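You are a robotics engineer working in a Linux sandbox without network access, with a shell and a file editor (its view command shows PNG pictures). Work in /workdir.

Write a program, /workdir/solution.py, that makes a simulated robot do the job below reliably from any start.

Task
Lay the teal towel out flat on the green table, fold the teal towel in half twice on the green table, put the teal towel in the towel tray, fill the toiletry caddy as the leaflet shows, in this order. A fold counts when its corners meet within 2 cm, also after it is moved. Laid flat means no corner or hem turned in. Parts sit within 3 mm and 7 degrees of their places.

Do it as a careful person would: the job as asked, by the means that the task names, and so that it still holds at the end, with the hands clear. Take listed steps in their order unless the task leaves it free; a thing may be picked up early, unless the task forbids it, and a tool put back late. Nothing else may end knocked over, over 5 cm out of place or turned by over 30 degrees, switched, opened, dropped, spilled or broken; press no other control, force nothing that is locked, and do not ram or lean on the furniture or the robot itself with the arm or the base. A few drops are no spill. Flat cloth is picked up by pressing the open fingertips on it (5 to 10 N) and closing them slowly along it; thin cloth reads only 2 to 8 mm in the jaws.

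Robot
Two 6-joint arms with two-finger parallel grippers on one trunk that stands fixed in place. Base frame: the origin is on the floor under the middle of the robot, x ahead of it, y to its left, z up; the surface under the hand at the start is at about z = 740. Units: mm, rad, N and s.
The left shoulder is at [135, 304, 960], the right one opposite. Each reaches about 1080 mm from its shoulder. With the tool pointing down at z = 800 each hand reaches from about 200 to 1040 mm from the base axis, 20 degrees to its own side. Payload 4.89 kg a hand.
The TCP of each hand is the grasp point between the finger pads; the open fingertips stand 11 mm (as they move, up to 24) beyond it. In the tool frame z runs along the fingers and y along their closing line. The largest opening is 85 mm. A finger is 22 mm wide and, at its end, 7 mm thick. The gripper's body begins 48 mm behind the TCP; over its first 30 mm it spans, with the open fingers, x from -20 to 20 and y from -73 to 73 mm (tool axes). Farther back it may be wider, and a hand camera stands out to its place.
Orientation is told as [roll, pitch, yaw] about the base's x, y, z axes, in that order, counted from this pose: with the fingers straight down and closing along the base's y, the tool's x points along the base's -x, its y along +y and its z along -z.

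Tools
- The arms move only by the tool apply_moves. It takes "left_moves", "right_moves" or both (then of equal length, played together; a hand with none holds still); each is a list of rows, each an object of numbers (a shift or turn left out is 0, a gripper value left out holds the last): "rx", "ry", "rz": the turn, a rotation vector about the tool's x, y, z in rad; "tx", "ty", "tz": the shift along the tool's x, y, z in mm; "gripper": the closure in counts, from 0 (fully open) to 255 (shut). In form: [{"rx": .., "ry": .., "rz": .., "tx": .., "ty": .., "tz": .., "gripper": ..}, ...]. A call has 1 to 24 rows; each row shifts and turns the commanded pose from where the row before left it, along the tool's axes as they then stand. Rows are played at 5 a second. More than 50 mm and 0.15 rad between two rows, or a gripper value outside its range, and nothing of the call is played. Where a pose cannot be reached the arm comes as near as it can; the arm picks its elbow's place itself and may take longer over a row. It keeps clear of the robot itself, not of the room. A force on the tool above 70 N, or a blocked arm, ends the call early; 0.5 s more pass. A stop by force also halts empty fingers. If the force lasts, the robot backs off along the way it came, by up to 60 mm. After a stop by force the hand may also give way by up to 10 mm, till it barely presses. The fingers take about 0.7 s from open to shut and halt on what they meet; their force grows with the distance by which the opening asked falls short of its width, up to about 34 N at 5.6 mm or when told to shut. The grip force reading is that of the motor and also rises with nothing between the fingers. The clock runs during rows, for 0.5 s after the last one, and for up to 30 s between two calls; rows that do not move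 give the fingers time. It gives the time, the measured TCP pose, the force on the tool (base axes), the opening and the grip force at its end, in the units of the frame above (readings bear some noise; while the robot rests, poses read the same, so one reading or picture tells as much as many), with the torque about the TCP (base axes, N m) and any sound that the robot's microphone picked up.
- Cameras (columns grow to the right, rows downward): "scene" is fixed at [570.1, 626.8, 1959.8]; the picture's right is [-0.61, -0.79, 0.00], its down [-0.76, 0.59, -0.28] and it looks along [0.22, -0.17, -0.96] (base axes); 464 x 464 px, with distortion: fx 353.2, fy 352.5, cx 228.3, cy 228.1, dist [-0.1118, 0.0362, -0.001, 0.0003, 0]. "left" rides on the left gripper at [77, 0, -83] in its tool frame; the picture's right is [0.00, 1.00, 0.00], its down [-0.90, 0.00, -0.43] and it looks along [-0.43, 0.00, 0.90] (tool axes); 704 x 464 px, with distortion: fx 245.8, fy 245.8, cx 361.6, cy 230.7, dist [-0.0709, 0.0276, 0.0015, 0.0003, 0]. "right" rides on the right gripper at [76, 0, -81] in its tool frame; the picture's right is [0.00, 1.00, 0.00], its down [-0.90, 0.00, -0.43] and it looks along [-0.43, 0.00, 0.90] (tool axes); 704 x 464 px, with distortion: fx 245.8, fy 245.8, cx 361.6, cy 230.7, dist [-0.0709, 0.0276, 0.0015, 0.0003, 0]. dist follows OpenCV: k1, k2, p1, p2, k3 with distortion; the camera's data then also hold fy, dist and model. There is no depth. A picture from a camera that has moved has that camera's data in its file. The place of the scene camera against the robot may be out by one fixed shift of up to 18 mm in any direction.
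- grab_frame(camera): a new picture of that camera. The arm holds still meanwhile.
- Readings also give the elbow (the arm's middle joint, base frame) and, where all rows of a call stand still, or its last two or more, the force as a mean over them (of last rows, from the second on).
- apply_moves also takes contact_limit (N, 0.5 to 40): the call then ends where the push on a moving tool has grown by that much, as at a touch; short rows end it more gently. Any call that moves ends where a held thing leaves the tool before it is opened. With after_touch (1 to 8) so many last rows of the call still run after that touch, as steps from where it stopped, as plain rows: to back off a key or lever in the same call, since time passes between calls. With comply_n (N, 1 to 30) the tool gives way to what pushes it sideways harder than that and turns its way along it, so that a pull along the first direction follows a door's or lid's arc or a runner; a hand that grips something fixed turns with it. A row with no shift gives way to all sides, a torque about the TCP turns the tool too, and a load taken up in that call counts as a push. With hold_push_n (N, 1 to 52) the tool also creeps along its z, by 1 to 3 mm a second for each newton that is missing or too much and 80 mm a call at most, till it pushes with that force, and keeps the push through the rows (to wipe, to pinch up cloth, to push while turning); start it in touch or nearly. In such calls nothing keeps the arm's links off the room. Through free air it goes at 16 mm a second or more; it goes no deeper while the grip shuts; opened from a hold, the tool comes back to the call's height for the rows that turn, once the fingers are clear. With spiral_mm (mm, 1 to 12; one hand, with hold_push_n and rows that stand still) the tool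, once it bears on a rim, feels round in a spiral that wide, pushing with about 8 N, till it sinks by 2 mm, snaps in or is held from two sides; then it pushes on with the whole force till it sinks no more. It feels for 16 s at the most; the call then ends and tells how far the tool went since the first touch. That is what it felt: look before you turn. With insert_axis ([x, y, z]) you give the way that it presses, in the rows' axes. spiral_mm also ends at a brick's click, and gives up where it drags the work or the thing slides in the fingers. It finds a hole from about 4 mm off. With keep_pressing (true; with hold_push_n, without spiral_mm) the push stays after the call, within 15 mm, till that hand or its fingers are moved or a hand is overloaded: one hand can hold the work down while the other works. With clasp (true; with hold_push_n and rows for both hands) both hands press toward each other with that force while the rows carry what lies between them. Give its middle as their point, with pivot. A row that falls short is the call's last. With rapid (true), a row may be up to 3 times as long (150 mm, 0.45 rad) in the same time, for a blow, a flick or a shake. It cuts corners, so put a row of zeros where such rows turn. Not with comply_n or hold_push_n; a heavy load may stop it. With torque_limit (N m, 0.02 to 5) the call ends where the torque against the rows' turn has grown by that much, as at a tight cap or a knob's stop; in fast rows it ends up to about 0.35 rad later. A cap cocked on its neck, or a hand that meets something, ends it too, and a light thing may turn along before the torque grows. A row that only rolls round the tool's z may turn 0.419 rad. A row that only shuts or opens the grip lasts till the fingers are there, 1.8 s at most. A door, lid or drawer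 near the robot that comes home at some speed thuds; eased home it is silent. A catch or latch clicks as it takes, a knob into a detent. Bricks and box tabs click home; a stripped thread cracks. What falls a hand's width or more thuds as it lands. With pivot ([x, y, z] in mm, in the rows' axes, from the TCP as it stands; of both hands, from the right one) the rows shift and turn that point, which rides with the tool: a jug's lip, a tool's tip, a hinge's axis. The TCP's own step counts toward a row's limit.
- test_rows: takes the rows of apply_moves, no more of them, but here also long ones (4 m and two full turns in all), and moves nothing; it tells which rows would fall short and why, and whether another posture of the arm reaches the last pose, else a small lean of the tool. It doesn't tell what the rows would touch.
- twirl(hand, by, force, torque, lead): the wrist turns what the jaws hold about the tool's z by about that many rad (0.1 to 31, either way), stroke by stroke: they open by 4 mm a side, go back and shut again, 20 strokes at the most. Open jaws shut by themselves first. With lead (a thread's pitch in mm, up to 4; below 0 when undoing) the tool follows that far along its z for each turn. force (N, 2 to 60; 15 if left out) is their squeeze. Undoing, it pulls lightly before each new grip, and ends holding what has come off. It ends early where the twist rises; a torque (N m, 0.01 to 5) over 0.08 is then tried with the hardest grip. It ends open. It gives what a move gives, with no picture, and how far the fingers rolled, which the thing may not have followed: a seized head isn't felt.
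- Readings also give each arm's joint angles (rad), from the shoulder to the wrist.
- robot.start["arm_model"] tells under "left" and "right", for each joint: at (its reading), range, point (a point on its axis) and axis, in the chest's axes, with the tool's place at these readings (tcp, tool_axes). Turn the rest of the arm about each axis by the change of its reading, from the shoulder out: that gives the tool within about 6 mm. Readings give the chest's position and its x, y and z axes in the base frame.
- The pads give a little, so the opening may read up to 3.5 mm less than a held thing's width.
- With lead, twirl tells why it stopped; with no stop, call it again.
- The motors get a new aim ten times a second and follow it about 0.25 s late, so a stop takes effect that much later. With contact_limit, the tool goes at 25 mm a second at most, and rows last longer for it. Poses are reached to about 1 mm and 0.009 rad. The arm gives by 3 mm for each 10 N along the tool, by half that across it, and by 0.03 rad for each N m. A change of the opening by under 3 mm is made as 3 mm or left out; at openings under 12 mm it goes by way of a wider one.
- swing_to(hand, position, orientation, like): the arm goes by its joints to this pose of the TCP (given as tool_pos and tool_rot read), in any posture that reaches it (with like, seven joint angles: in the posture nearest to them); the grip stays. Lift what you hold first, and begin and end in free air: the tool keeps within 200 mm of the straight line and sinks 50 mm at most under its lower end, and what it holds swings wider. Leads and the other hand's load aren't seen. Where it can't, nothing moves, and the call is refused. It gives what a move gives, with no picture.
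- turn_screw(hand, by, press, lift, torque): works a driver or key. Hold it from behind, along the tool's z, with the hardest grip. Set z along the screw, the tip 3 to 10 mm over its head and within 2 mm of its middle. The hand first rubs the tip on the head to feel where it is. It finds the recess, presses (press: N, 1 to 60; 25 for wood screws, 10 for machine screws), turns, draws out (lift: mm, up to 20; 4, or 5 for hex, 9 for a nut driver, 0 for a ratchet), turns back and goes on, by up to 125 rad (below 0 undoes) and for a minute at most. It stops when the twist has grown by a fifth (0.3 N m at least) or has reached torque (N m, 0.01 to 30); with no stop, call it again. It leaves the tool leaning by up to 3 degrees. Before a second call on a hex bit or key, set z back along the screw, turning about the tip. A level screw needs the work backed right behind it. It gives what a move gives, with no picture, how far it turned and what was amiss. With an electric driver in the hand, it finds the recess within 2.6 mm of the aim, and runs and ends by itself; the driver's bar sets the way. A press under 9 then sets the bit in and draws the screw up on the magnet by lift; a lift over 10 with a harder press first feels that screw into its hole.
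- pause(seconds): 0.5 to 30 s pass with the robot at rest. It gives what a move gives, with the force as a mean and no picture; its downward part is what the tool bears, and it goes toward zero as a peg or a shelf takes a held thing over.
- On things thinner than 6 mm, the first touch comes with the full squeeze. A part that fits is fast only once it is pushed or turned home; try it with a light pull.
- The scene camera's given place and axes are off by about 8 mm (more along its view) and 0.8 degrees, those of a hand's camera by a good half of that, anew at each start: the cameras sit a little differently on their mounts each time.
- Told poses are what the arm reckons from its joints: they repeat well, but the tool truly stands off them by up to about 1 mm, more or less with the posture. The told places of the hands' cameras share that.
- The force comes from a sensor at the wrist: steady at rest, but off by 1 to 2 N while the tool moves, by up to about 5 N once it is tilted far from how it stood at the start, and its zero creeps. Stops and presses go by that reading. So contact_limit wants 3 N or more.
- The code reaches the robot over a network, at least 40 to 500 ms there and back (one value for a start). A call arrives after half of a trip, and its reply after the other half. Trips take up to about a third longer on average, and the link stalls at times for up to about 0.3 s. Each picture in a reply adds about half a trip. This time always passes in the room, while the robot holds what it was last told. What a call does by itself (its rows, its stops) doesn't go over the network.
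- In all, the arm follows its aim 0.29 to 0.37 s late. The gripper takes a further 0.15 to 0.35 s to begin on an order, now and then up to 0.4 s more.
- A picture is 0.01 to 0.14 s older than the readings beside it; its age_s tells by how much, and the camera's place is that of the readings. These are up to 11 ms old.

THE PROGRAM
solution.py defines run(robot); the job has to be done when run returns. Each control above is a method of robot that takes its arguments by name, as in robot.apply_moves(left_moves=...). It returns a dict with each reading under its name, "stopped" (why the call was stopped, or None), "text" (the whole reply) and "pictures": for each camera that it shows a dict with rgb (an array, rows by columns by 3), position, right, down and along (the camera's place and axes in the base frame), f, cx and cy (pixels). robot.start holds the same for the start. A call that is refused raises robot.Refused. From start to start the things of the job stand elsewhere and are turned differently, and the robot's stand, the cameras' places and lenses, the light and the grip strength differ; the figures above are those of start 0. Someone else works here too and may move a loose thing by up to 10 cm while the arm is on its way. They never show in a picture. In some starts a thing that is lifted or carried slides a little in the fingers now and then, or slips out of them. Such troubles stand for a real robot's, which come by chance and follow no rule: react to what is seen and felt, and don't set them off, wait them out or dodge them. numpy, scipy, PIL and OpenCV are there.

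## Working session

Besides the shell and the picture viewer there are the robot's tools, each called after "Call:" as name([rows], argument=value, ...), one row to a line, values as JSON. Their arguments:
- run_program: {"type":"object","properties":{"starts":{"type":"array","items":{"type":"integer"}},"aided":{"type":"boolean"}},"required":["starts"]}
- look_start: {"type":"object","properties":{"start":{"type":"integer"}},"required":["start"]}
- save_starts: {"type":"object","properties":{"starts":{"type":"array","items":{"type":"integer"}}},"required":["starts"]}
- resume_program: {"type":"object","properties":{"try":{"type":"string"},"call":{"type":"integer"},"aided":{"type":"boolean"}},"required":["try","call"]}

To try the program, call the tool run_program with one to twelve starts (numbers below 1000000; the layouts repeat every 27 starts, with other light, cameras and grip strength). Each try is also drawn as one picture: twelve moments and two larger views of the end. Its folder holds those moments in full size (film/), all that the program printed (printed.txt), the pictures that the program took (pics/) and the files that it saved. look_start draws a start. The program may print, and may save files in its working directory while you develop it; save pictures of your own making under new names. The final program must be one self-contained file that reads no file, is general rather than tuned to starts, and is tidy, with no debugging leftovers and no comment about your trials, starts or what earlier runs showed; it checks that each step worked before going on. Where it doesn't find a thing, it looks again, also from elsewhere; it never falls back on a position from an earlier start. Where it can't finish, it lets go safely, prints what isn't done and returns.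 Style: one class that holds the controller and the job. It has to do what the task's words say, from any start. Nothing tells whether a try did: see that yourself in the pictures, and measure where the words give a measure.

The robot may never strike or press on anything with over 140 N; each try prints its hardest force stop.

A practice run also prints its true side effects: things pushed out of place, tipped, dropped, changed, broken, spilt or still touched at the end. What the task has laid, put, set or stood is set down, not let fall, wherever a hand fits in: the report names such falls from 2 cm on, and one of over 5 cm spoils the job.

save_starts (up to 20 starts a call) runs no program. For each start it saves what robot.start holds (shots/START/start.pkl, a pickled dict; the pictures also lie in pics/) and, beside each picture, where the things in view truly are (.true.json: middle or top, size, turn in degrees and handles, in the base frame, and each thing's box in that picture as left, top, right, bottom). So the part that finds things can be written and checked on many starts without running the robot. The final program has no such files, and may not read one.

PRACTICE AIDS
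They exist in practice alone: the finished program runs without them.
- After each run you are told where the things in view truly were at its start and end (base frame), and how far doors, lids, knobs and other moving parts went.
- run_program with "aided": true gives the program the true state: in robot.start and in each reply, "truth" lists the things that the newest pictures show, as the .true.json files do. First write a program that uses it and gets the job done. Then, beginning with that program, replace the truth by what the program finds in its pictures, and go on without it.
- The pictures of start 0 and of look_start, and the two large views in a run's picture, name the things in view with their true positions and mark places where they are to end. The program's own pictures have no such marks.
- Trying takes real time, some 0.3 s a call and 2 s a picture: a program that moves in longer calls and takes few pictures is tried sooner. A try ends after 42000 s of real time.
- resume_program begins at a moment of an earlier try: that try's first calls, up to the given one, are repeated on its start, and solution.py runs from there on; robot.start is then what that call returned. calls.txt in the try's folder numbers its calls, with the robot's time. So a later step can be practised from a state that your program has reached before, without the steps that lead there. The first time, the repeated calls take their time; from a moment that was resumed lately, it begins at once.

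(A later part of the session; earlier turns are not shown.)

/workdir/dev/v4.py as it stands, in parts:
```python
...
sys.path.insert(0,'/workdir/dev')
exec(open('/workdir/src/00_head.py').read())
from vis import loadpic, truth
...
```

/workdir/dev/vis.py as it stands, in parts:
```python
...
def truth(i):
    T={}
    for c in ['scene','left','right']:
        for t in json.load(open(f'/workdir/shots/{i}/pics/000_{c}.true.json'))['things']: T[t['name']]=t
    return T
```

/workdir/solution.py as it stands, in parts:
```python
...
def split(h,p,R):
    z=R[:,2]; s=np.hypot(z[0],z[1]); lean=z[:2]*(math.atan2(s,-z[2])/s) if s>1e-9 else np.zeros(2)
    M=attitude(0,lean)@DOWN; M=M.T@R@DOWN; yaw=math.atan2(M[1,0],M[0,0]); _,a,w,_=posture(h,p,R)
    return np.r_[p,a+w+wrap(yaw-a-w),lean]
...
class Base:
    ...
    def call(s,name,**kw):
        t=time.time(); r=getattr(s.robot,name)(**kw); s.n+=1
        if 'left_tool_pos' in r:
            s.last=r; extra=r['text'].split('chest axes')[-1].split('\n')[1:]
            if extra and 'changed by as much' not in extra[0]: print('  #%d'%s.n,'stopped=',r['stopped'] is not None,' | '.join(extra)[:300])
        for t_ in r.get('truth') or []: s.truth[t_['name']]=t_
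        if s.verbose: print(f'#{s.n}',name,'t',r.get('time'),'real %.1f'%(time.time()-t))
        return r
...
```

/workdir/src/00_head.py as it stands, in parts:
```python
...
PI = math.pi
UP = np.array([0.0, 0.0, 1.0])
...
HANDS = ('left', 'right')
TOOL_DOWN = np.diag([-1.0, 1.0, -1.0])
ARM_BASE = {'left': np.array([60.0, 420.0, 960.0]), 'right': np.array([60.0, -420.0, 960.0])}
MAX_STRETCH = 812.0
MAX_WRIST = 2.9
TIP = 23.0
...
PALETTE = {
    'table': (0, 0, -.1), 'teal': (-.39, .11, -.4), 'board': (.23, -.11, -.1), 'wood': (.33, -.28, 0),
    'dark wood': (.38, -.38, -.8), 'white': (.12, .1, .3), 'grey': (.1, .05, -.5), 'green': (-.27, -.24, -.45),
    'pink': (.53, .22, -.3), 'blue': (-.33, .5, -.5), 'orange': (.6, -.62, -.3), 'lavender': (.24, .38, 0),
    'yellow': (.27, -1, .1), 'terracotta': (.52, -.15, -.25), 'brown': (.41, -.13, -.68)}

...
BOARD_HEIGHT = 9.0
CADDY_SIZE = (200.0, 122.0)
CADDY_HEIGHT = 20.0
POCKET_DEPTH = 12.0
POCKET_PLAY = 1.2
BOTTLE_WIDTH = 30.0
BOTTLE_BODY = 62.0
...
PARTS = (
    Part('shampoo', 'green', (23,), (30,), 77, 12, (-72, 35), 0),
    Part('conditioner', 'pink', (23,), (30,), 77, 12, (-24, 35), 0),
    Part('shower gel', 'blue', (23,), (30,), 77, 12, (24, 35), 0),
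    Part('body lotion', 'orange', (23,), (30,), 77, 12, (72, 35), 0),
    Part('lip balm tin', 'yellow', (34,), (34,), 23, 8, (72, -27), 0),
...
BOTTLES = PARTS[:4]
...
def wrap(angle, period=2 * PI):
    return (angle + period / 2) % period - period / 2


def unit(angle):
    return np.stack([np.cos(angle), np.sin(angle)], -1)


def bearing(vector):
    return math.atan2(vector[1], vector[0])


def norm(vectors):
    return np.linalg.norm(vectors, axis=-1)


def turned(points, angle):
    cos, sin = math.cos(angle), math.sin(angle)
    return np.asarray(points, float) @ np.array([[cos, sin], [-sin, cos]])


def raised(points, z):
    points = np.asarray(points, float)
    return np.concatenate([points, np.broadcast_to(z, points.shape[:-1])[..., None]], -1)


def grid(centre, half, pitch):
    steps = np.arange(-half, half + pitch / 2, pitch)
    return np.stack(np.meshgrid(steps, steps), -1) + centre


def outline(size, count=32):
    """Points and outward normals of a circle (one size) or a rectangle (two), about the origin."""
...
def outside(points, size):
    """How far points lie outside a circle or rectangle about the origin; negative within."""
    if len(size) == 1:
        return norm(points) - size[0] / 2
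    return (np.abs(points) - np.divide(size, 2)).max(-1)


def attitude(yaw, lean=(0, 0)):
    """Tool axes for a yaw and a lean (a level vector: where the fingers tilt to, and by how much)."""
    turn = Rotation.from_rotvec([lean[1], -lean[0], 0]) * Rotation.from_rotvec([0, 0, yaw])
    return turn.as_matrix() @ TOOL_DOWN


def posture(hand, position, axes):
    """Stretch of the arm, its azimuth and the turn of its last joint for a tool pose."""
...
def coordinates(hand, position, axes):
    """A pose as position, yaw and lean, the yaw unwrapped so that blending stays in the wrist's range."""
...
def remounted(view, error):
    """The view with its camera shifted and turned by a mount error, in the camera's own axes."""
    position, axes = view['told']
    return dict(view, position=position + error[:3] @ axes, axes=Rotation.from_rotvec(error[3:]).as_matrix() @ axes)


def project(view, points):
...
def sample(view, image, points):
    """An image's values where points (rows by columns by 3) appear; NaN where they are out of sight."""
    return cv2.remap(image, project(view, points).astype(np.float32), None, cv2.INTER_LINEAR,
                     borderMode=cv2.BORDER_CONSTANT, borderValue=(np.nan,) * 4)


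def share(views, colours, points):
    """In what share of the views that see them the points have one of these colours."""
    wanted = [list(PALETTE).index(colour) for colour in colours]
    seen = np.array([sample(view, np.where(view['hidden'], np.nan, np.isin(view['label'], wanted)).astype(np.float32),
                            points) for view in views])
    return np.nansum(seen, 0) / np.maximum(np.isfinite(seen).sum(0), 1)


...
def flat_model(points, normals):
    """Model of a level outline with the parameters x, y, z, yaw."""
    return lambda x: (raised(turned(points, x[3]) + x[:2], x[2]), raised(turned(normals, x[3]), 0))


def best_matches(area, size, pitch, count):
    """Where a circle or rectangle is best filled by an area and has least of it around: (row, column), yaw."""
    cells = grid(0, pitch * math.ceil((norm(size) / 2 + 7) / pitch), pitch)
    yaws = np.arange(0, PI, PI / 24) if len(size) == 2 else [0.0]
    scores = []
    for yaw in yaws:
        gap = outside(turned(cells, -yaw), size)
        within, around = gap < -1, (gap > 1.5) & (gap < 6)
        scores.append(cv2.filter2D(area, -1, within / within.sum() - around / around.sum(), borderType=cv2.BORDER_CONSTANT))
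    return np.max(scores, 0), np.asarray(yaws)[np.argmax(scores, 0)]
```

View /workdir/pics/a.png

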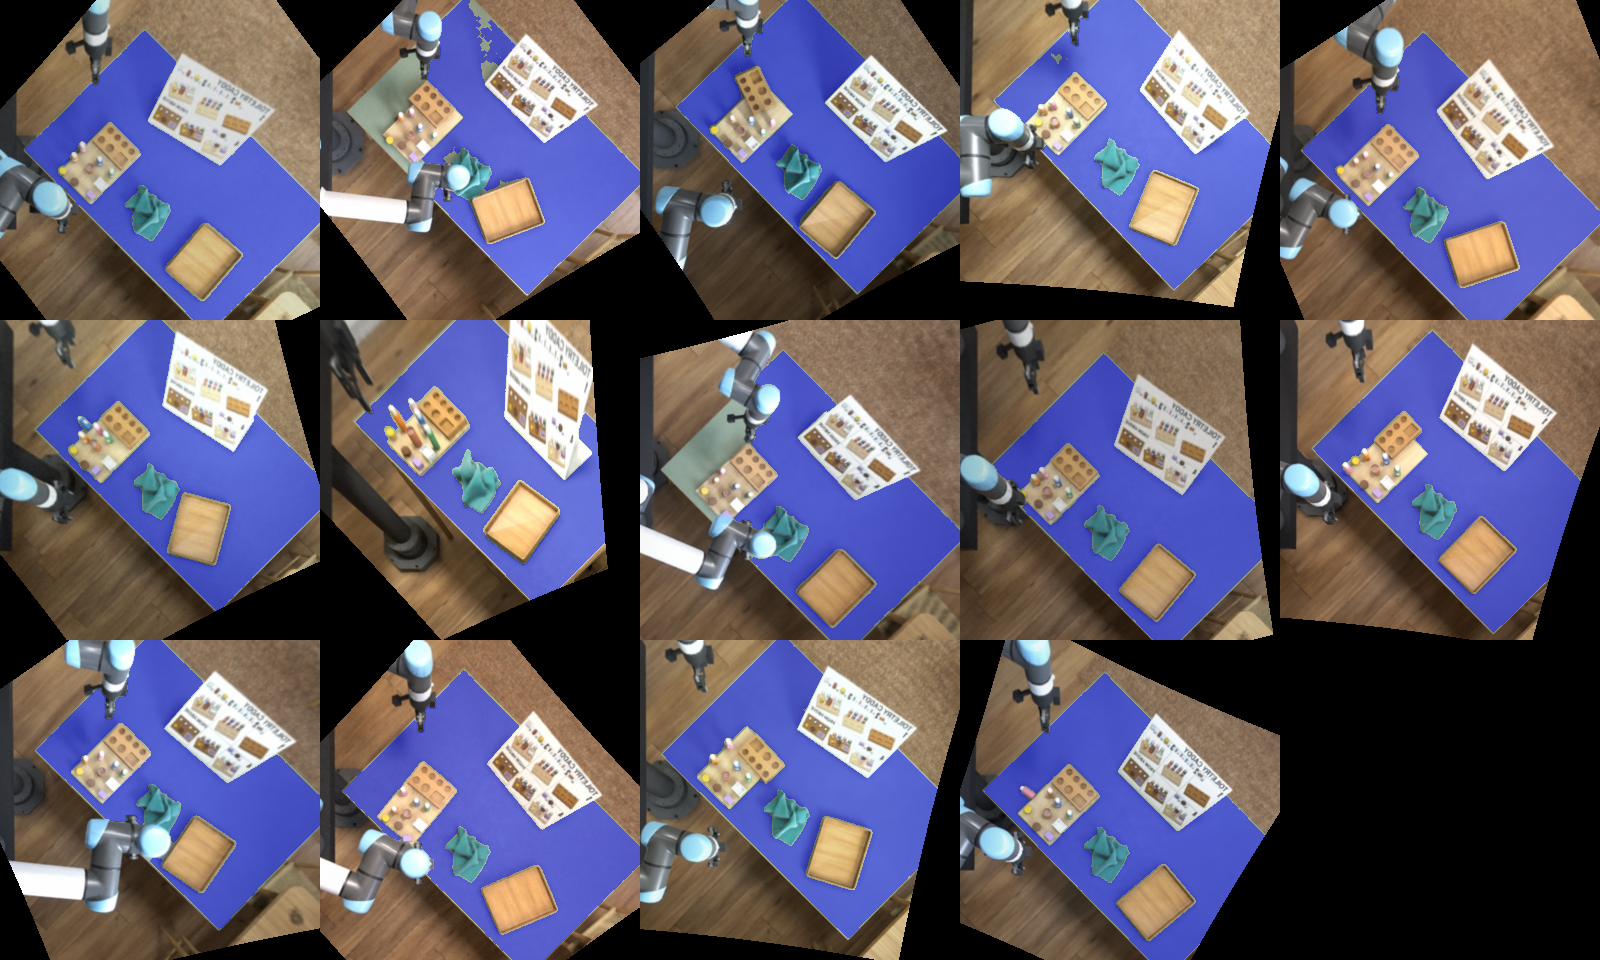

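```bash
cd /workdir; python3 - <<'E'
s=open('src/00_head.py').read()
s=s.replace('''def best_matches(area, size, pitch, count):
    """Where a circle or rectangle is best filled by an area and has least of it around: (row, column), yaw."""''','''def match(area, size, pitch):
    """For each cell, how well an area fills a circle or rectangle there and ends around it, and at what yaw."""''')
s=s.replace('''def attitude(yaw''','''def fingertip(opening):
    """How far the fingertips stand beyond the TCP."""
    return TIP - 12 * (opening / 85) ** 2


def attitude(yaw''')
open('src/00_head.py','w').write(s)
E
cat > src/10_motion.py <<'E'


class Housekeeper:
    """Controls the robot and does the job."""

    def __init__(self, robot):
        self.robot = robot
        self.reading = robot.start
        self.mount = {camera: np.zeros(6) for camera in (*HANDS, 'scene')}
        self.table_tint = {}
        self.table_z = 740.0
        self.origin = self.heading = self.caddy = None
        self.last_seen = {}
        self.seated = set()

    # ------------------------------------------------------------ moving

    def pose(self, hand):
        rotation = Rotation.from_euler('xyz', self.reading[hand + '_tool_rot'])
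        return np.array(self.reading[hand + '_tool_pos'], float), rotation.as_matrix() @ TOOL_DOWN

    def opening(self, hand):
        return self.reading[hand + '_opening']

    def play(self, rows, **options):
        """Play rows, given by hand; False if a call was stopped."""
        for first in range(0, len(next(iter(rows.values()))), 24):
            moves = {hand + '_moves': rows[hand][first:first + 24] for hand in rows}
            self.reading = self.robot.apply_moves(**moves, **options)
            if self.reading['stopped']:
                return False
        return True

    def move(self, *stations, step=45.0, opening=None, rest=1, **options):
        """Go through stations, each a dict of hand: (position, axes); False if stopped on the way."""
        rows = {hand: [] for hand in stations[0]}
        at = {hand: self.pose(hand) for hand in rows}
        grip = {} if opening is None else {'gripper': round((85 - opening) * 3)}
        for station in stations:
            legs = {hand: (coordinates(hand, *at[hand]), coordinates(hand, *station[hand])) for hand in rows}
            count = max(math.ceil(max(norm(b[:3] - a[:3]) / step, norm(b[3:] - a[3:]) / .14, .1)) for a, b in legs.values())
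            for hand, (a, b) in legs.items():
                for blend in np.linspace(a, b, count + 1)[1:]:
                    position, axes = at[hand]
                    at[hand] = blend[:3], attitude(blend[3], blend[4:])
                    change = np.r_[(blend[:3] - position) @ axes, Rotation.from_matrix(axes.T @ at[hand][1]).as_rotvec()]
                    rows[hand].append(dict(zip(('tx', 'ty', 'tz', 'rx', 'ry', 'rz'), change.tolist()), **grip))
        return self.play({hand: rows[hand] + [{}] * rest for hand in rows}, **options)

    def shift(self, hands, offset, **options):
        return self.move({hand: (self.pose(hand)[0] + offset, self.pose(hand)[1]) for hand in hands}, **options)

    def set_fingers(self, hands, opening):
        self.play({hand: [{'gripper': round((85 - opening) * 3)}] for hand in hands})

    def go(self, position, axes, **options):
        return self.move({'left': (position, axes)}, **options)

    def park(self, hand):
        """Raise a hand and take it back beside the robot."""
        position, axes = self.pose(hand)
        home = raised(ARM_BASE[hand][:2] + (380, 100 if hand == 'left' else 0), self.table_z + 330)
        inward = (home - position) * (1, 1, 0) * .1
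        self.move({hand: (raised((position + inward)[:2], max(position[2], self.table_z + 220)), axes)},
                  {hand: (home, attitude(0 if hand == 'left' else 1.5))}, opening=85, rest=0)

    def can_turn_to(self, xy, yaw):
        """Whether the left wrist reaches this yaw with the tool upright."""
        return abs(posture('left', raised(xy, 900), attitude(yaw))[2]) < MAX_WRIST

    def azimuth(self, hand, point):
        return bearing(point[:2] - ARM_BASE[hand][:2])
E
cat > src/20_see.py <<'E'

    # ------------------------------------------------------------ looking

    def world(self, uv, height=0.0):
        """Base-frame points from table coordinates and a height over the table."""
        return raised(self.origin + turned(np.multiply(uv, (1, -1)), self.heading), self.table_z + np.asarray(height))

    def on_table(self, points):
        return turned(np.asarray(points)[..., :2] - self.origin, -self.heading) * (1, -1)

    def look(self, camera='left'):
        picture = self.robot.grab_frame(camera=camera)['pictures'][camera]
        told = picture['position'], np.array([picture['right'], picture['down'], picture['along']])
        view = remounted(dict(picture, told=told), self.mount[camera])
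        view['hidden'] = self.gripper_mask(camera, view)
        rgb = cv2.GaussianBlur(picture['rgb'].astype(np.float32), (0, 0), .7)
        tint = np.log(rgb + 6) @ np.float32([[1, 0, 0], [-1, -1, 1], [0, 1, 0]])
        red, blue, light = np.moveaxis(tint, -1, 0)
        greenish = (red + blue < -.13) & (np.abs(red - blue) < .25) & (light > 4.3)
        if greenish.sum() > self.table_tint.get(camera, (0,))[0]:
            self.table_tint[camera] = greenish.sum(), np.median(tint[greenish], 0)
        tint -= self.table_tint.get(camera, (0, np.float32([-.13, -.1, 5.2])))[1]
        view['label'] = np.argmin([norm((tint - np.float32(colour)) * np.float32([1, 1, .22])) for colour in PALETTE.values()], 0)
        tint[view['hidden']] = rgb[view['hidden']] = np.nan
        view['tint'] = tint
        view['contrast'] = rgb @ np.float32([[1, .3, 1, 0], [0, .3, -1, -1], [-.5, .3, 0, 1]])
        return view

    def gripper_mask(self, camera, view):
        """The pixels of a hand's camera that its own fingers and palm hide."""
        mask = np.zeros(view['rgb'].shape[:2], np.uint8)
        if camera in HANDS:
            position, axes = self.pose(camera)
            margin = 2 if self.mount[camera].any() else 8
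            inner, tip = self.opening(camera) / 2, fingertip(self.opening(camera))
            finger = np.array([(inner - margin, tip + margin), (inner + 10 + margin, tip + margin),
                               (inner - margin, tip - 45), (inner + 40 + margin, tip - 46), (85, -62), (25, -62)])
            for profile in (finger, finger * (-1, 1), [(-45, -46), (45, -46), (-45, -62), (45, -62)]):
                corners = np.array([(x, y, z) for y, z in profile for x in (-12 - margin, 14 + margin)])
                pixels = project(view, position + corners @ axes.T)
                cv2.fillConvexPoly(mask, cv2.convexHull(pixels[pixels[:, 0] > -5e3].astype(np.int32)), 1)
        return mask > 0

    def look_at(self, target, distance, turn, lean=0.0, opening=85):
        """A picture from the left hand at a distance from a target; turn is the wrist's, lean is away from the camera."""
        yaw = self.azimuth('left', target) + .2 + turn
        axes = attitude(yaw, -lean * unit(yaw + PI * (abs(turn) < 2)))
        position = target - axes @ (np.array([-.2, 0, .98]) * distance + (77, 0, -83))
        while posture('left', position, axes)[0] > MAX_STRETCH:
            position[:2] -= 10 * unit(self.azimuth('left', position))
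        self.go(position, axes, opening=opening, rest=2)
        return self.look()

    def find_table(self):
        """Set table coordinates from the scene camera."""
        for _ in range(3):
            for hand in HANDS:
                self.park(hand)
            view = self.look('scene')
            cells = grid((900, 200), 1100, 5)
            tint = sample(view, view['tint'], raised(cells, self.table_z))
            labels, count = ndimage.label(ndimage.binary_opening((norm(tint[..., :2]) < .06) & (np.abs(tint[..., 2]) < .6), iterations=2))
            if not count:
                continue
            top = labels == np.bincount(labels[labels > 0]).argmax()
            centre, sides, degrees = cv2.minAreaRect(cells[top].astype(np.float32))
            if min(sides) > 500:
                inward = math.radians(degrees + 90 * (sides[0] > sides[1]))
                inward += PI * (unit(inward) @ centre < 0)
                self.heading = wrap(inward + PI / 2)
                self.origin = centre - unit(inward) * min(sides) / 2
                return view
        raise RuntimeError('the table was not found')

    def table_patch(self, view, side):
        """The middle of the wooden thing that stands on one side of the table's near half (+1: toward u)."""
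        cells = grid((side * 330, 310), 300, 5)
        wooden = share([view], ('board', 'wood', 'dark wood', 'orange'), self.world(cells, 10)) > .5
        labels, count = ndimage.label(ndimage.binary_opening(ndimage.binary_closing(wooden, iterations=2), iterations=4))
        if not count:
            return np.array([side * 330.0, 210.0])
        return cells[labels == np.bincount(labels[labels > 0]).argmax()].mean(0)

    # ------------------------------------------------------------ the caddy's place, and the camera's

    def caddy_outline(self):
        """Edges of the caddy's top that are in the open, with normals that point onto the wood."""
        points, normals = outline(CADDY_SIZE, 48)
        edges = [(points, -normals)]
        for part in PARTS:
            if part.foot and part not in self.seated:
                points, normals = outline(np.add(part.foot, POCKET_PLAY))
                edges.append((points + part.place, normals))
        return tuple(np.vstack(column) for column in zip(*edges))

    def search_caddy(self, view):
        """The caddy's rough x, y, z, yaw in one view, wherever and however it stands."""
        top = self.table_z + BOARD_HEIGHT + CADDY_HEIGHT
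        cells = grid(view['position'][:2], 360, 2)
        slopes = np.gradient(sample(view, view['contrast'], raised(cells, top))[..., 0])[::-1]
        slopes = [cv2.GaussianBlur(np.nan_to_num(slope / (np.hypot(*slopes) + 4)), (0, 0), 1) for slope in slopes]
        points, normals = self.caddy_outline()
        best = -1, None
        for yaw in np.arange(-PI, PI, PI / 60):
            columns, rows = np.round(turned(points, yaw) / 2).astype(int).T + 60
            score = 0
            for slope, weights in zip(slopes, turned(normals, yaw).T):
                kernel = np.zeros((121, 121), np.float32)
                np.add.at(kernel, (rows, columns), weights / len(points))
                score = score + cv2.filter2D(slope, -1, kernel, borderType=cv2.BORDER_CONSTANT)
            if score.max() > best[0]:
                best = score.max(), np.r_[cells.reshape(-1, 2)[score.argmax()], top, yaw]
        return best[1]

    def calibrate(self, near):
        """Look at the caddy from several sides, and fit its place together with the hand camera's mount error."""
        model = flat_model(*self.caddy_outline())
        for offset in ((0, 60), (0, 160), (-120, 60), (0, -40)):
            view = self.look_at(self.world(near + offset), 330, PI / 2)
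            caddy, agreement = fit_outline([view], model, self.search_caddy(view), (9, 9, 9, .1), (5, 3, 2), rising=True)
            if agreement < .5:
                continue
            views = [view] + [self.look_at(caddy[:3], 210, turn, lean)
                              for turn, lean in ((2.5, 0), (.5, 0), (.5, .5), (-1.3, .5), (-1.7, 0))]
            fitted, agreement = fit_outline(views, model, np.r_[caddy, np.zeros(6)], (9, 9, 9, .1, 9, 9, 9, .02, .02, .02),
                                            (9, 9, 5, 3, 2, 1.5), rising=True, mount=True)
            if agreement > .6:
                self.caddy, self.mount['left'] = fitted[:4], fitted[4:]
                self.table_z = self.caddy[2] - CADDY_HEIGHT - BOARD_HEIGHT
                return
        raise RuntimeError('the caddy was not found')

    def track_caddy(self, views):
        """Update the caddy's place from views of it; False if it is not to be seen."""
        model = flat_model(*self.caddy_outline())
        for search in (False, True):
            guess = self.search_caddy(views[-1]) if search else self.caddy
            fitted, agreement = fit_outline(views, model, guess, (5, 5, .3, .05), (3, 2, 1.2), rising=True)
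            if agreement > .4:
                self.caddy = fitted
                return True
        return False
E
cat > src/40_caddy.py <<'E'

    # ------------------------------------------------------------ finding toiletries

    def find_part(self, views, part, centre, half):
        """A loose part's top as x, y, z, yaw and whether it lies on its side; None if it is not in the views."""
        pitch = 2.0 if half > 60 else 1.0
        cells = grid(centre, half, pitch)
        free = (self.on_table(cells)[..., 1] > 0) & (self.on_table(cells)[..., 1] < 520)
        for other in self.seated:
            free &= norm(cells - self.place_of(other)) > other.top[0] / 2 + 8
        if part.colour in ('brown', 'terracotta', 'orange', 'white'):
            free &= outside(turned(cells - self.caddy[:2], -self.caddy[3]), CADDY_SIZE) > 0
        shapes = [(self.table_z + base + part.height, part.top, False) for base in (BOARD_HEIGHT, 0)]
        if part in BOTTLES:
            shapes.append((self.table_z + BOTTLE_WIDTH / 2 + 3, (BOTTLE_BODY, BOTTLE_WIDTH), True))
        best = .15, None
        for top, size, lying in shapes:
            score, yaws = match(self.part_area(views, part, raised(cells, top), lying), size, pitch)
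            score *= free
            for _ in range(2):
                cell = np.unravel_index(score.argmax(), score.shape)
                if score[cell] < best[0]:
                    break
                fitted, agreement = fit_outline(views, flat_model(*outline(size)), np.r_[cells[cell], top, yaws[cell]],
                                                (4, 4, 4, .1), (pitch + .7, 1.5, 1), far_side=not lying)
                if agreement > .5 and score[cell] * agreement > best[0]:
                    best = score[cell] * agreement, (fitted, lying)
                score[norm(cells - cells[cell]) < 25] = 0
        return best[1]

    @staticmethod
    def part_area(views, part, points, lying):
        """How much a level grid of points looks like the top of a part."""
        pitch = points[0, 1, 0] - points[0, 0, 0]
        if part in BOTTLES and not lying:
            shoulder = cv2.GaussianBlur(share(views, [part.colour], points - 20 * UP), (0, 0), 10 / pitch)
            return share(views, ['white'], points) * np.minimum(5 * shoulder, 1)
        area = share(views, [part.colour], points)
        if lying or part.colour == 'terracotta':
            area = cv2.morphologyEx(area, cv2.MORPH_CLOSE, cv2.getStructuringElement(cv2.MORPH_ELLIPSE, (int(36 / pitch) | 1,) * 2))
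        return area

    def place_of(self, part):
        return self.caddy[:2] + turned(part.place, self.caddy[3])

    def survey(self, spread=1.0):
        """Look over the board from three sides and note where the loose parts are."""
        self.rise()
        views = [self.look_at(self.world(self.board + np.multiply(offset, spread)), 320, turn)
                 for offset, turn in (((0, -70), -1.2), ((0, 0), .3), ((-70, 0), 1.9))]
        self.track_caddy(views)
        self.last_seen = {}
        for part in PARTS:
            found = part not in self.seated and self.find_part(views, part, self.world(self.board)[:2], 330)
            if found:
                self.last_seen[part] = found

    def rise(self, height=150):
        climb = self.table_z + height - self.pose('left')[0][2]
        if climb > 0:
            self.shift(['left'], climb * UP, rest=0)

    def circle(self, xy, z, turns, opening=None):
        """Pictures with the upright tool over one point, at several turns of the wrist."""
        views = []
        for turn in turns:
            azimuth = posture('left', raised(xy, z), TOOL_DOWN)[1]
            self.go(raised(xy, z), attitude(azimuth + turn), opening=opening, rest=2)
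            views.append(self.look())
        return views

    def inspect(self, part):
        """Find a part and look at it from all round; gives its pose, whether it lies, and the views."""
        for attempt in range(5):
            if part not in self.last_seen:
                self.survey(1 + attempt * .4)
            if part not in self.last_seen:
                continue
            pose, _ = self.last_seen.pop(part)
            self.rise()
            turns = np.array([-2.1, 0, 2.1]) * np.copysign(1, -posture('left', *self.pose('left'))[2])
            views = self.circle(pose[:2], self.table_z + 150, turns, opening=85)
            found = self.find_part(views, part, pose[:2], 50)
            if found:
                self.last_seen[part] = found
                if norm(found[0][:2] - pose[:2]) < 15:
                    return (*found, views)
        raise RuntimeError(f'the {part.name} was not found')

    # ------------------------------------------------------------ handling toiletries

    def finger_room(self, part, pose, yaw):
        """The least gap between the opened fingers and other things, for a grip at this yaw."""
        fingers = np.array([(x, y * (part.top[0] / 2 + 16)) for x in (-11, 0, 11) for y in (-1, 1)])
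        fingers = pose[:2] + turned(fingers, yaw)
        gaps = [outside(turned(fingers - at[:2], -at[3]), (77, 30) if lying else other.foot or other.top).min()
                for other, (at, lying) in self.last_seen.items() if other is not part and at[2] > pose[2] - part.hold - 3]
        if self.caddy[2] > pose[2] - part.hold - 3:
            gaps.append(outside(turned(fingers - self.caddy[:2], -self.caddy[3]), CADDY_SIZE).min())
        return min(gaps + [12])

    def choose_yaws(self, part, pose, facing):
        """The tool's yaw for taking a part, and its yaw against the caddy for setting it down."""
        plans = []
        for pick in (pose[3] + np.array([PI / 2, -PI / 2]) if len(part.top) == 2 else np.arange(0, 2 * PI, PI / 12)):
            if facing is not None:
                puts = [pick - facing - PI / 2]
            else:
                puts = [PI / 2, -PI / 2] + [PI / 2 - .3, PI / 2 + .3] * (len(part.top) == 1)
            for put in puts:
                if self.can_turn_to(pose[:2], pick) and self.can_turn_to(self.place_of(part), self.caddy[3] + put):
                    swing = abs(wrap(self.caddy[3] + put - pick))
                    plans.append((self.finger_room(part, pose, pick) - abs(wrap(put - PI / 2)) - .2 * swing, pick, put))
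        return max(plans)[1:]

    def settle(self, point, axes, drop):
        """Bring the point that lies a drop below the TCP to a place, as nearly as the arm can."""
        self.go(point - drop * axes[:, 2], axes, step=20, rest=2)
        for _ in range(2):
            position, now = self.pose('left')
            miss = point - position - drop * now[:, 2]
            if norm(miss[:2]) < .25:
                break
            self.go(point - drop * axes[:, 2], axes, rest=2)

    def take(self, part, pose, yaw):
        """Grip a standing part by its top; False if it has moved meanwhile or is not held."""
        width, axes = part.top[0], attitude(yaw)
        drop = fingertip(width)
        self.go(raised(pose[:2], self.pose('left')[0][2]), axes, opening=min(width + 16, 85), rest=0)
        self.settle(pose[:3] + 14 * UP, axes, drop)
        again, agreement = fit_outline([self.look()], flat_model(*outline(part.top)), pose, (4, 4, .1, .1), (2, 1.2), far_side=True)
        if agreement < .4 or norm(again[:2] - pose[:2]) > 2:
            return False
        if not self.shift(['left'], -(14 + part.hold) * UP, step=5, contact_limit=6):
            return False
        self.set_fingers(['left'], width - 5)
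        return self.holds(width)

    def holds(self, width):
        return width - 4 < self.opening('left') < width + 3 and self.reading['left_gripper_force'] > 5

    def seat(self, part, axes, drop):
        """Lower a held part into its place; True if it went all the way."""
        floor = self.caddy[2] - POCKET_DEPTH + part.seat
        mouth = floor + (POCKET_DEPTH if part.foot else 10)
        self.settle(raised(self.place_of(part), mouth + 4), axes, drop)
        self.shift(['left'], (floor - mouth - 6) * UP, step=2, contact_limit=4)
        short = self.pose('left')[0][2] - drop - floor
        if short > 3 and part.name != 'soap':
            self.play({'left': [{}] * 3}, hold_push_n=8, spiral_mm=4)
            short = self.pose('left')[0][2] - drop - floor
        return short < (3 if part.name != 'soap' else 8)

    def put_in(self, part):
        """One try at moving a part to its place in the caddy."""
        pose, lying, views = self.inspect(part)
        if lying:
            return self.stand_up(part, pose, views)
        pick, put = self.choose_yaws(part, pose, self.label_facing(part, pose, views))
        if not self.take(part, pose, pick):
            self.set_fingers(['left'], min(part.top[0] + 16, 85))
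            del self.last_seen[part]
            return
        drop = self.pose('left')[0][2] - pose[2] + part.height
        height = self.table_z + 108 + drop
        self.go(raised(pose[:2], height), attitude(pick), step=25, rest=0)
        self.go(raised(self.place_of(part), height), attitude(self.caddy[3] + put), step=30, rest=2)
        self.track_caddy([self.look()])
        done = self.holds(part.top[0]) and self.seat(part, attitude(self.caddy[3] + put), drop)
        self.set_fingers(['left'], part.top[0] + 8)
        self.shift(['left'], 20 * UP, step=8, rest=0)
        del self.last_seen[part]
        if done:
            self.seated.add(part)

    def label_facing(self, part, pose, views):
        return None

    def stand_up(self, part, pose, views):
        pass
E
cat > dev/tail1.py <<'E'


# ======================= dev harness
np.set_printoptions(precision=1,suppress=True,linewidth=200)
NAMES=dict(zip([p.name for p in PARTS],['shampoo bottle','conditioner bottle','shower gel bottle','body lotion bottle','lip balm tin','cotton bud pot','soap dish','pot lid','lavender soap']))
class Spy:
    def __init__(s,r): s.r=r; s.start=r.start; s.truth={t['name']:t for t in r.start.get('truth') or []}; s.Refused=r.Refused; s.n=0; s.pics=0; s.time=0
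    def __getattr__(s,name):
        def call(**kw):
            r=getattr(s.r,name)(**kw); s.n+=1; s.time=r.get('time',s.time)
            for t in r.get('truth') or []: s.truth[t['name']]=t
            if 'left_tool_pos' in r:
                extra=[l for l in r['text'].split('chest axes')[-1].split('\n')[1:] if l and 'changed by as much' not in l]
                if extra or r['stopped']: print('    #%d'%s.n,str(r['stopped'])[:70],'|',' | '.join(extra)[:260])
            return r
        return call
_fit=fit_outline; LASTFIT=[None]
def fit_outline(*a,**k):
    r=_fit(*a,**k); LASTFIT[0]=r; return r
class Dev(Housekeeper):
    def T(s,n): return s.robot.truth.get(NAMES.get(n,n))
    def say(s,*a): print('#%d t%d'%(s.robot.n,s.robot.time),*a)
    def inspect(s,part):
        r=super().inspect(part); t=s.T(part.name)
        s.say('inspect',part.name,r[0],'lying' if r[1] else '', (np.r_[r[0][:2]-t['centre'][:2],r[0][2]-t['foot_top_z'][1]],t['yaw'],t['tilt']) if t else ''); return r
    def take(s,part,pose,yaw):
        r=super().take(part,pose,yaw); s.say(' take',r,'check',LASTFIT[0][0][:2]-pose[:2],'%.2f'%LASTFIT[0][1],'at',s.pose('left')[0]-pose[:3],'open',s.opening('left'),s.reading['left_gripper_force']); return r
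    def settle(s,point,axes,drop):
        n=s.robot.n; super().settle(point,axes,drop); p,R=s.pose('left'); s.say('  settle',s.robot.n-n,point-p-drop*R[:,2])
    def track_caddy(s,views):
        old=s.caddy.copy(); r=super().track_caddy(views); s.say('  caddy',r,'%.2f'%LASTFIT[0][1],(s.caddy-old)*[1,1,1,57.3]); return r
    def seat(s,part,axes,drop):
        r=super().seat(part,axes,drop); p,R=s.pose('left')
        s.say(' seat',r,'foot over caddy top %.1f'%(p[2]-drop-s.caddy[2]),'xy',(p+drop*R[:,2])[:2]-s.place_of(part),'F',s.reading['left_force'],'open',s.opening('left')); return r
    def report(s):
        c=s.T('toiletry caddy')
        if not c: return
        a=math.radians(c['yaw']); print('caddy',c['centre'],c['yaw'],c['tilt'])
        for p in PARTS:
            t=s.T(p.name); print('  %-15s'%p.name,turned(np.subtract(t['centre'][:2],c['centre'][:2]),-a)-p.place,t['foot_top_z'],'yaw',wrap(t['yaw']-c['yaw'],360),'tilt',t['tilt'])
E
cat > dev/r1.py <<'E'
def run(robot):
    k=Dev(Spy(robot)); v=k.find_table(); k.board=k.table_patch(v,-1); k.say('table',k.origin,math.degrees(k.heading),k.board)
    k.calibrate(k.board); k.say('cal',k.caddy*[1,1,1,57.3],k.mount['left']*[1,1,1,57.3,57.3,57.3],LASTFIT[0][1])
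    p=k.world((-560,150),60); k.go(p+[0,0,100],attitude(0))
    if robot.start['left_tool_pos'][0]%2<1:
      for w in (85,58,44,23,0):
        k.go(p*[1,1,0]+[0,0,k.table_z+fingertip(w)+6],attitude(0),opening=w,rest=4); f0=k.reading['left_force'][2]
        k.shift(['left'],-10*UP,step=1,contact_limit=4); f=k.reading['left_force'][2]-f0
        k.say('tip',w,k.opening('left'),'%.1f'%(k.pose('left')[0][2]+.3*f-k.table_z),'F %.1f'%f); k.shift(['left'],20*UP)
    k.survey(); k.say({p.name:v[0] for p,v in k.last_seen.items()})
    for part in PARTS:
        for _ in range(2):
            if part not in k.seated: k.put_in(part)
    k.rise(200); k.look_at(k.caddy[:3],220,0.3); k.report()
E
cat > dev/build.sh <<'E'
#!/bin/bash
cd /workdir; cat src/[0-8]*.py dev/tail1.py dev/$1.py > solution.py; python3 -m py_compile solution.py
E
chmod +x dev/build.sh; dev/build.sh r1
```

```text
(no output)
```

Call:
run_program(starts=[0,2,3], aided=true)

```text
start 0: the program crashed; ended at 470 s after 251 calls; force stops 0; side effects: none; picture: runs/022_start0/film.png
truly, at the start (base frame, mm): teal towel middle [816.0, 455.0, 764.0], its own corners [[929.0, 456.0, 743.0], [792.0, 402.0, 742.0], [774.0, 332.0, 749.0], [836.0, 606.0, 746.0]], 26% lying open; green table top [958.0, 315.0, 740.0], turned -135.0 degrees; towel tray inside top [1087.0, 709.0, 746.0], turned -140.0 degrees; toiletry caddy middle [656.0, 150.0, 759.0], turned -135.0 degrees; shampoo bottle middle [634.0, 284.0, 787.0], turned -135.0 degrees; conditioner bottle middle [497.0, 162.0, 787.0], turned -158.0 degrees; shower gel bottle middle [578.0, 228.0, 787.0], turned -135.0 degrees; body lotion bottle middle [460.0, 209.0, 787.0], turned -175.0 degrees; soap dish middle [585.0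, 333.0, 759.0], turned -135.0 degrees; lavender soap middle [535.0, 383.0, 758.0], turned -135.0 degrees; cotton bud pot middle [533.0, 260.0, 774.0], turned -112.0 degrees; pot lid middle [456.0, 320.0, 757.0], turned -138.0 degrees; lip balm tin middle [400.0, 268.0, 760.0], turned -82.0 degrees; toiletries board middle [580.0, 226.0, 744.0], turned -135.0 degrees
truly, at the end (base frame, mm): teal towel middle [816.0, 455.0, 764.0], its own corners [[929.0, 456.0, 743.0], [792.0, 402.0, 742.0], [774.0, 332.0, 749.0], [836.0, 606.0, 746.0]], 26% lying open; green table top [958.0, 315.0, 740.0], turned -135.0 degrees; towel tray inside top [1087.0, 709.0, 746.0], turned -140.0 degrees; toiletry caddy middle [656.0, 150.0, 759.0], turned -135.0 degrees; shampoo bottle middle [732.0, 176.0, 797.0], turned -134.0 degrees; conditioner bottle middle [698.0, 142.0, 797.0], turned -158.0 degrees; shower gel bottle middle [665.0, 109.0, 797.0], turned -135.0 degrees; body lotion bottle middle [630.0, 75.0, 797.0], turned -173.0 degrees; soap dish middle [680.0, 212.0, 769.0], turned -135.0 degrees; lavender soap middle [680.0, 214.0, 781.0], turned -135.0 degrees; cotton bud pot middle [627.0, 159.0, 784.0], turned -111.0 degrees; pot lid middle [627.0, 159.0, 810.0], turned -138.0 degrees; lip balm tin middle [586.0, 118.0, 770.0], turned -82.0 degrees; toiletries board middle [580.0, 226.0, 744.0], turned -135.0 degrees
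ged by as muc | 
#151 t279  seat True foot over caddy top -10.9 xy [ 0.4 -0.9] F [-0.3, -0.1, 0.2] open 40.0
#160 t295 inspect soap dish [585.4 332.7 768.9   0.8]  (array([ 0.4, -0.3, -0.1]), -135.0, 0)
#162 t303   settle 1 [ 0.1 -0.1 -0.3]
#165 t307  take True check [-0.2 -0.1] 1.00 at [-0.2  0.4 11.7] open 58.0 20.0
#168 t311   caddy True 0.60 [ 0.8 -0.  -0.7  0. ]
#171 t316   settle 3 [ 1.  -0.2 -0. ]
    #172 stopped in row 9 (left hand): the force on the tool changed by as much | 
#172 t319  seat True foot over caddy top -10.4 xy [-0.6  0.4] F [0.0, 0.0, 0.5] open 58.0
#181 t335 inspect pot lid [456.5 319.8 765.1  -0.1]  (array([ 0.5, -0.2, -0.9]), -138.0, 0)
#185 t346   settle 3 [ 0.2  0.7 -0.3]
#188 t350  take True check [-0.2  0.2] 0.83 at [-0.8 -0.3 13.5] open 42.1 22.3
#191 t354   caddy True 0.87 [-1.3 -0.3  1.4 -0. ]
#194 t359   settle 3 [-0.3  0.1 -0.5]
    #195 stopped in row 9 (left hand): the force on the tool changed by as much | 
#195 t361  seat True foot over caddy top 30.2 xy [0.3 0.1] F [-0.4, -0.2, 0.7] open 42.1
#204 t377 inspect soap [536.2 382.4 765.5   0.8]  (array([ 1.2, -0.6, -2.5]), -135.0, 0)
#208 t388   settle 3 [ 0.2  0.6 -0.4]
#211 t392  take True check [-0.  -0.7] 1.00 at [-0.3 -0.  12.8] open 43.9 22.5
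#214 t396   caddy True 0.86 [ 2.7  3.3  2.8 -0.1]
#217 t401   settle 3 [0.1 0.4 0. ]
    #218 stopped in row 5 (left hand): the force on the tool changed by as much | 
#218 t403  seat False foot over caddy top 2.2 xy [ 0.4 -0.1] F [-1.1, -0.5, 0.4] open 43.9
#227 t416   caddy True 0.72 [-1.8 -3.  -3.3 -0. ]
#233 t430   caddy True 0.69 [ 0.1  0.  -0.  -0. ]
#239 t443   caddy True 0.76 [-0.1 -0.2 -0.3 -0. ]
#245 t456   caddy True 0.76 [-0.2  0.1  0.2 -0. ]
#251 t469   caddy True 0.73 [ 0.  -0.1  0.2  0. ]
Traceback (most recent call last):
  File "solution.py", line 684, in run
    if part not in k.seated: k.put_in(part)
                             ~~~~~~~~^^^^^^
  File "solution.py", line 607, in put_in
    pose, lying, views = self.inspect(part)
                         ~~~~~~~~~~~~^^^^^^
  File "solution.py", line 655, in inspect
    r=super().inspect(part); t=s.T(part.name)
  File "solution.py", line 538, in inspect
    raise RuntimeError(f'the {part.name} was not found')
RuntimeError: the soap was not found

start 2: the program ran to its end; ended at 451 s after 251 calls; force stops 0; side effects: none; picture: runs/022_start2/film.png
truly, at the start (base frame, mm): teal towel middle [887.0, 243.0, 764.0], its own corners [[1000.0, 244.0, 743.0], [863.0, 190.0, 742.0], [845.0, 120.0, 749.0], [907.0, 394.0, 746.0]], 26% lying open; green table top [1029.0, 103.0, 740.0], turned -135.0 degrees; towel tray inside top [1074.0, 487.0, 746.0], turned -141.0 degrees; toiletry caddy middle [668.0, -135.0, 759.0], turned 63.0 degrees; shampoo bottle middle [705.0, 72.0, 787.0], turned -135.0 degrees; conditioner bottle middle [749.0, 25.0, 787.0], turned -22.0 degrees; shower gel bottle middle [649.0, 16.0, 787.0], turned -135.0 degrees; body lotion bottle middle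 [561.0, 10.0, 787.0], turned 180.0 degrees; soap dish middle [655.0, 121.0, 759.0], turned -135.0 degrees; lavender soap middle [606.0, 171.0, 758.0], turned -135.0 degrees; cotton bud pot middle [600.0, 65.0, 774.0], turned -135.0 degrees; pot lid middle [537.0, 123.0, 757.0], turned -161.0 degrees; lip balm tin middle [470.0, 59.0, 760.0], turned 90.0 degrees; toiletries board middle [651.0, 14.0, 744.0], turned -135.0 degrees
truly, at the end (base frame, mm): teal towel middle [887.0, 243.0, 764.0], its own corners [[1000.0, 244.0, 743.0], [863.0, 190.0, 742.0], [845.0, 120.0, 749.0], [907.0, 394.0, 746.0]], 26% lying open; green table top [1029.0, 103.0, 740.0], turned -135.0 degrees; towel tray inside top [1074.0, 487.0, 746.0], turned -141.0 degrees; toiletry caddy middle [670.0, -129.0, 759.0], turned 53.0 degrees; shampoo bottle middle [599.0, -166.0, 797.0], turned -159.0 degrees; conditioner bottle middle [627.0, -128.0, 797.0], turned -42.0 degrees; shower gel bottle middle [656.0, -90.0, 797.0], turned -159.0 degrees; body lotion bottle middle [685.0, -52.0, 797.0], turned 172.0 degrees; soap dish middle [655.0, -194.0, 769.0], turned -127.0 degrees; lavender soap middle [606.0, 171.0, 758.0], turned -135.0 degrees; cotton bud pot middle [701.0, -135.0, 784.0], turned -145.0 degrees; pot lid middle [701.0, -135.0, 810.0], turned -155.0 degrees; lip balm tin middle [735.0, -89.0, 770.0], turned 88.0 degrees; toiletries board middle [651.0, 14.0, 744.0], turned -135.0 degrees
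 [-0.6, -0.7, 1.4] open 34.0
#158 t278 inspect cotton bud pot [600.2  65.  798.6  -0. ]  (array([ 0.2, -0. , -0.4]), -135.0, 0)
#160 t282   settle 1 [-0.  -0.1 -0.1]
#163 t286  take True check [-0.1 -0.4] 0.83 at [0.2 0.  2.5] open 40.0 18.1
#166 t290   caddy True 0.77 [0.2 0.2 0.  0.1]
#169 t295   settle 3 [-0.8 -0.2 -0.2]
    #170 stopped in row 6 (left hand): the force on the tool changed by as much | 
#171 t314  seat True foot over caddy top -11.0 xy [ 0.8 -0.3] F [0.5, -1.0, 6.7] open 40.0
#180 t330 inspect soap dish [656.3 120.7 768.7   0.8]  (array([ 0.3, -0.3, -0.3]), -135.0, 0)
#184 t339   settle 3 [ 0.3 -0.1  0.1]
#187 t343  take True check [ 0.1 -0.1] 1.00 at [-0.4 -0.  11.2] open 58.0 15.4
#190 t348   caddy True 0.68 [  0.7   5.5  -0.5 -10.5]
#193 t354   settle 3 [ 0.2  0.8 -0.8]
    #194 stopped in row 9 (left hand): the force on the tool changed by as much | 
#194 t356  seat True foot over caddy top -9.7 xy [-0.2 -0.8] F [-0.8, -0.8, 0.4] open 58.0
#203 t373 inspect pot lid [538.  122.5 764.6   0.1]  (array([ 1. , -0.5, -1.4]), -161.0, 0)
#206 t378   settle 2 [-0.1 -0.2 -0.5]
#209 t382  take True check [-0.7  1.2] 0.75 at [ 0.2  0.4 14. ] open 41.2 17.9
#212 t386   caddy True 0.77 [0.7 0.  1.1 0. ]
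#215 t391   settle 3 [-0.7 -0.3  0.3]
    #216 stopped in row 9 (left hand): the force on the tool changed by as much | 
#216 t393  seat True foot over caddy top 30.7 xy [0.6 0.3] F [-0.1, -0.7, 0.6] open 41.2
#225 t408 inspect soap [606.5 169.8 762.5   0.8]  (array([ 0.5, -1.2, -5.5]), -135.0, 0)
#227 t414   settle 1 [-0.2  0.2  0.4]
#228 t414  take False check [ 2.5 -1.1] 0.67 at [ 0.1 -0.1 33.3] open 60.3 0.0
#236 t426   caddy True 0.58 [ 0.2  0.8 -0.9 -0.1]
#242 t437 inspect soap [606.8 169.6 762.5   0.8]  (array([ 0.8, -1.4, -5.5]), -135.0, 0)
#246 t445   settle 3 [-0.5  0.4 -0.1]
#247 t445  take False check [ 2.1 -0.7] 0.67 at [ 0.6 -0.3 33.9] open 60.3 0.1
caddy [670.0, -129.0, 759.0] 53.0 0
  shampoo         [-0.3 -0.6] [759.0, 836.0] yaw 148.0 tilt 0
  conditioner     [-1.1 -0.1] [759.0, 836.0] yaw -95.0 tilt 0
  shower gel      [-1.3 -0.3] [759.0, 836.0] yaw 148.0 tilt 0
  body lotion     [-1.5 -0.6] [759.0, 836.0] yaw 119.0 tilt 0
  lip balm tin    [-0.9 -0.8] [759.0, 782.0] yaw 35.0 tilt 0
  cotton bud pot  [-0.1 -1.4] [759.0, 809.0] yaw 162.0 tilt 0
  soap dish       [-0.9 -0.1] [759.0, 779.0] yaw -180.0 tilt 0
  pot lid         [-0.1 -1.4] [802.0, 819.0] yaw 152.0 tilt 0
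  soap            [261.1 258.7] [749.0, 768.0] yaw 172.0 tilt 0

start 3: the program crashed; ended at 545 s after 268 calls; force stops 0; side effects: none; picture: runs/022_start3/film.png
truly, at the start (base frame, mm): teal towel middle [887.0, 242.0, 764.0], its own corners [[1000.0, 244.0, 743.0], [863.0, 189.0, 742.0], [845.0, 120.0, 749.0], [907.0, 394.0, 746.0]], 26% lying open; green table top [1029.0, 103.0, 740.0], turned -135.0 degrees; towel tray inside top [1122.0, 451.0, 746.0], turned -159.0 degrees; toiletry caddy middle [708.0, -75.0, 759.0], turned -137.0 degrees; shampoo bottle middle [692.0, 60.0, 787.0], turned -137.0 degrees; conditioner bottle middle [576.0, -24.0, 787.0], turned -43.0 degrees; shower gel bottle middle [655.0, 14.0, 787.0], turned -96.0 degrees; body lotion bottle middle [528.0, 5.0, 787.0], turned -137.0 degrees; soap dish middle [645.0, 111.0, 759.0], turned -137.0 degrees; lavender soap middle [597.0, 163.0, 758.0], turned -137.0 degrees; cotton bud pot middle [587.0, 58.0, 774.0], turned -137.0 degrees; pot lid middle [539.0, 110.0, 757.0], turned -137.0 degrees; lip balm tin middle [504.0, 57.0, 760.0], turned -47.0 degrees; toiletries board middle [635.0, 5.0, 744.0], turned -137.0 degrees
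truly, at the end (base frame, mm): teal towel middle [887.0, 242.0, 764.0], its own corners [[1000.0, 244.0, 743.0], [863.0, 189.0, 742.0], [845.0, 120.0, 749.0], [907.0, 394.0, 746.0]], 26% lying open; green table top [1029.0, 103.0, 740.0], turned -135.0 degrees; towel tray inside top [1122.0, 451.0, 746.0], turned -159.0 degrees; toiletry caddy middle [708.0, -74.0, 759.0], turned -137.0 degrees; shampoo bottle middle [785.0, -51.0, 797.0], turned -140.0 degrees; conditioner bottle middle [750.0, -83.0, 797.0], turned -44.0 degrees; shower gel bottle middle [715.0, -117.0, 797.0], turned -98.0 degrees; body lotion bottle middle [679.0, -149.0, 797.0], turned -139.0 degrees; soap dish middle [735.0, -13.0, 769.0], turned -137.0 degrees; lavender soap middle [735.0, -12.0, 781.0], turned -137.0 degrees; cotton bud pot middle [679.0, -65.0, 784.0], turned -140.0 degrees; pot lid middle [679.0, -65.0, 810.0], turned -139.0 degrees; lip balm tin middle [637.0, -103.0, 770.0], turned -18.0 degrees; toiletries board middle [635.0, 5.0, 744.0], turned -137.0 degrees
d by as muc | 
#166 t334  seat True foot over caddy top -11.2 xy [ 0.4 -0.2] F [-1.1, 0.0, 1.1] open 40.0
#175 t353 inspect soap dish [644.4 111.7 769.4   0.7]  (array([-0.6,  0.7,  0.4]), -137.0, 0)
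#179 t363   settle 3 [-0.3  0.7  0.4]
#182 t368  take True check [0.7 0.1] 0.96 at [ 0.3 -0.8 11.2] open 58.1 17.8
#185 t372   caddy True 0.49 [ 1.2  0.  -1.7 -0. ]
#188 t378   settle 3 [ 0.3  0.2 -0.7]
    #189 stopped in row 9 (left hand): the force on the tool changed by as much | 
#189 t380  seat True foot over caddy top -9.9 xy [ 0.1 -0.2] F [-0.6, -0.2, -0.2] open 58.1
#198 t398 inspect pot lid [539.  109.7 765.    0. ]  (array([-0. , -0.3, -1. ]), -137.0, 0)
#202 t409   settle 3 [ 0.5 -0.1  0. ]
#205 t413  take True check [ 0.4 -0.1] 0.83 at [-0.2 -0.2 13.1] open 42.1 16.8
#208 t418   caddy True 0.78 [-0.6 -0.3  1.2 -0. ]
#211 t423   settle 3 [0.6 0.8 0.7]
    #212 stopped in row 9 (left hand): the force on the tool changed by as much | 
#212 t426  seat True foot over caddy top 30.9 xy [-0.6 -0.7] F [-0.9, -0.4, 1.5] open 42.1
#221 t443 inspect soap [597.4 163.4 765.7   0.7]  (array([ 0.4,  0.4, -2.3]), -137.0, 0)
#225 t454   settle 3 [ 0.2  0.6 -0.4]
#228 t459  take True check [ 0.7 -0.7] 1.00 at [-0.3 -0.4 13.1] open 44.0 17.2
#231 t464   caddy True 0.69 [ 2.4  3.1  3.  -0. ]
#234 t469   settle 3 [ 0.3 -0.2  0.5]
    #235 stopped in row 5 (left hand): the force on the tool changed by as much | 
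#235 t471  seat False foot over caddy top 1.1 xy [-0.2 -0.5] F [-0.6, -0.1, -0.1] open 44.0
#244 t486   caddy True 0.62 [-2.4 -2.2 -3.2 -0. ]
#250 t501   caddy True 0.63 [ 0.6 -0.  -1.1  0.1]
#256 t516   caddy True 0.75 [-0.4 -0.1  0.1 -0. ]
#262 t530   caddy True 0.70 [ 0.1  0.  -0.2 -0. ]
#268 t544   caddy True 0.72 [ 0.   0.3 -0.   0. ]
Traceback (most recent call last):
  File "solution.py", line 684, in run
    if part not in k.seated: k.put_in(part)
                             ~~~~~~~~^^^^^^
  File "solution.py", line 607, in put_in
    pose, lying, views = self.inspect(part)
                         ~~~~~~~~~~~~^^^^^^
  File "solution.py", line 655, in inspect
    r=super().inspect(part); t=s.T(part.name)
  File "solution.py", line 538, in inspect
    raise RuntimeError(f'the {part.name} was not found')
RuntimeError: the soap was not found
```

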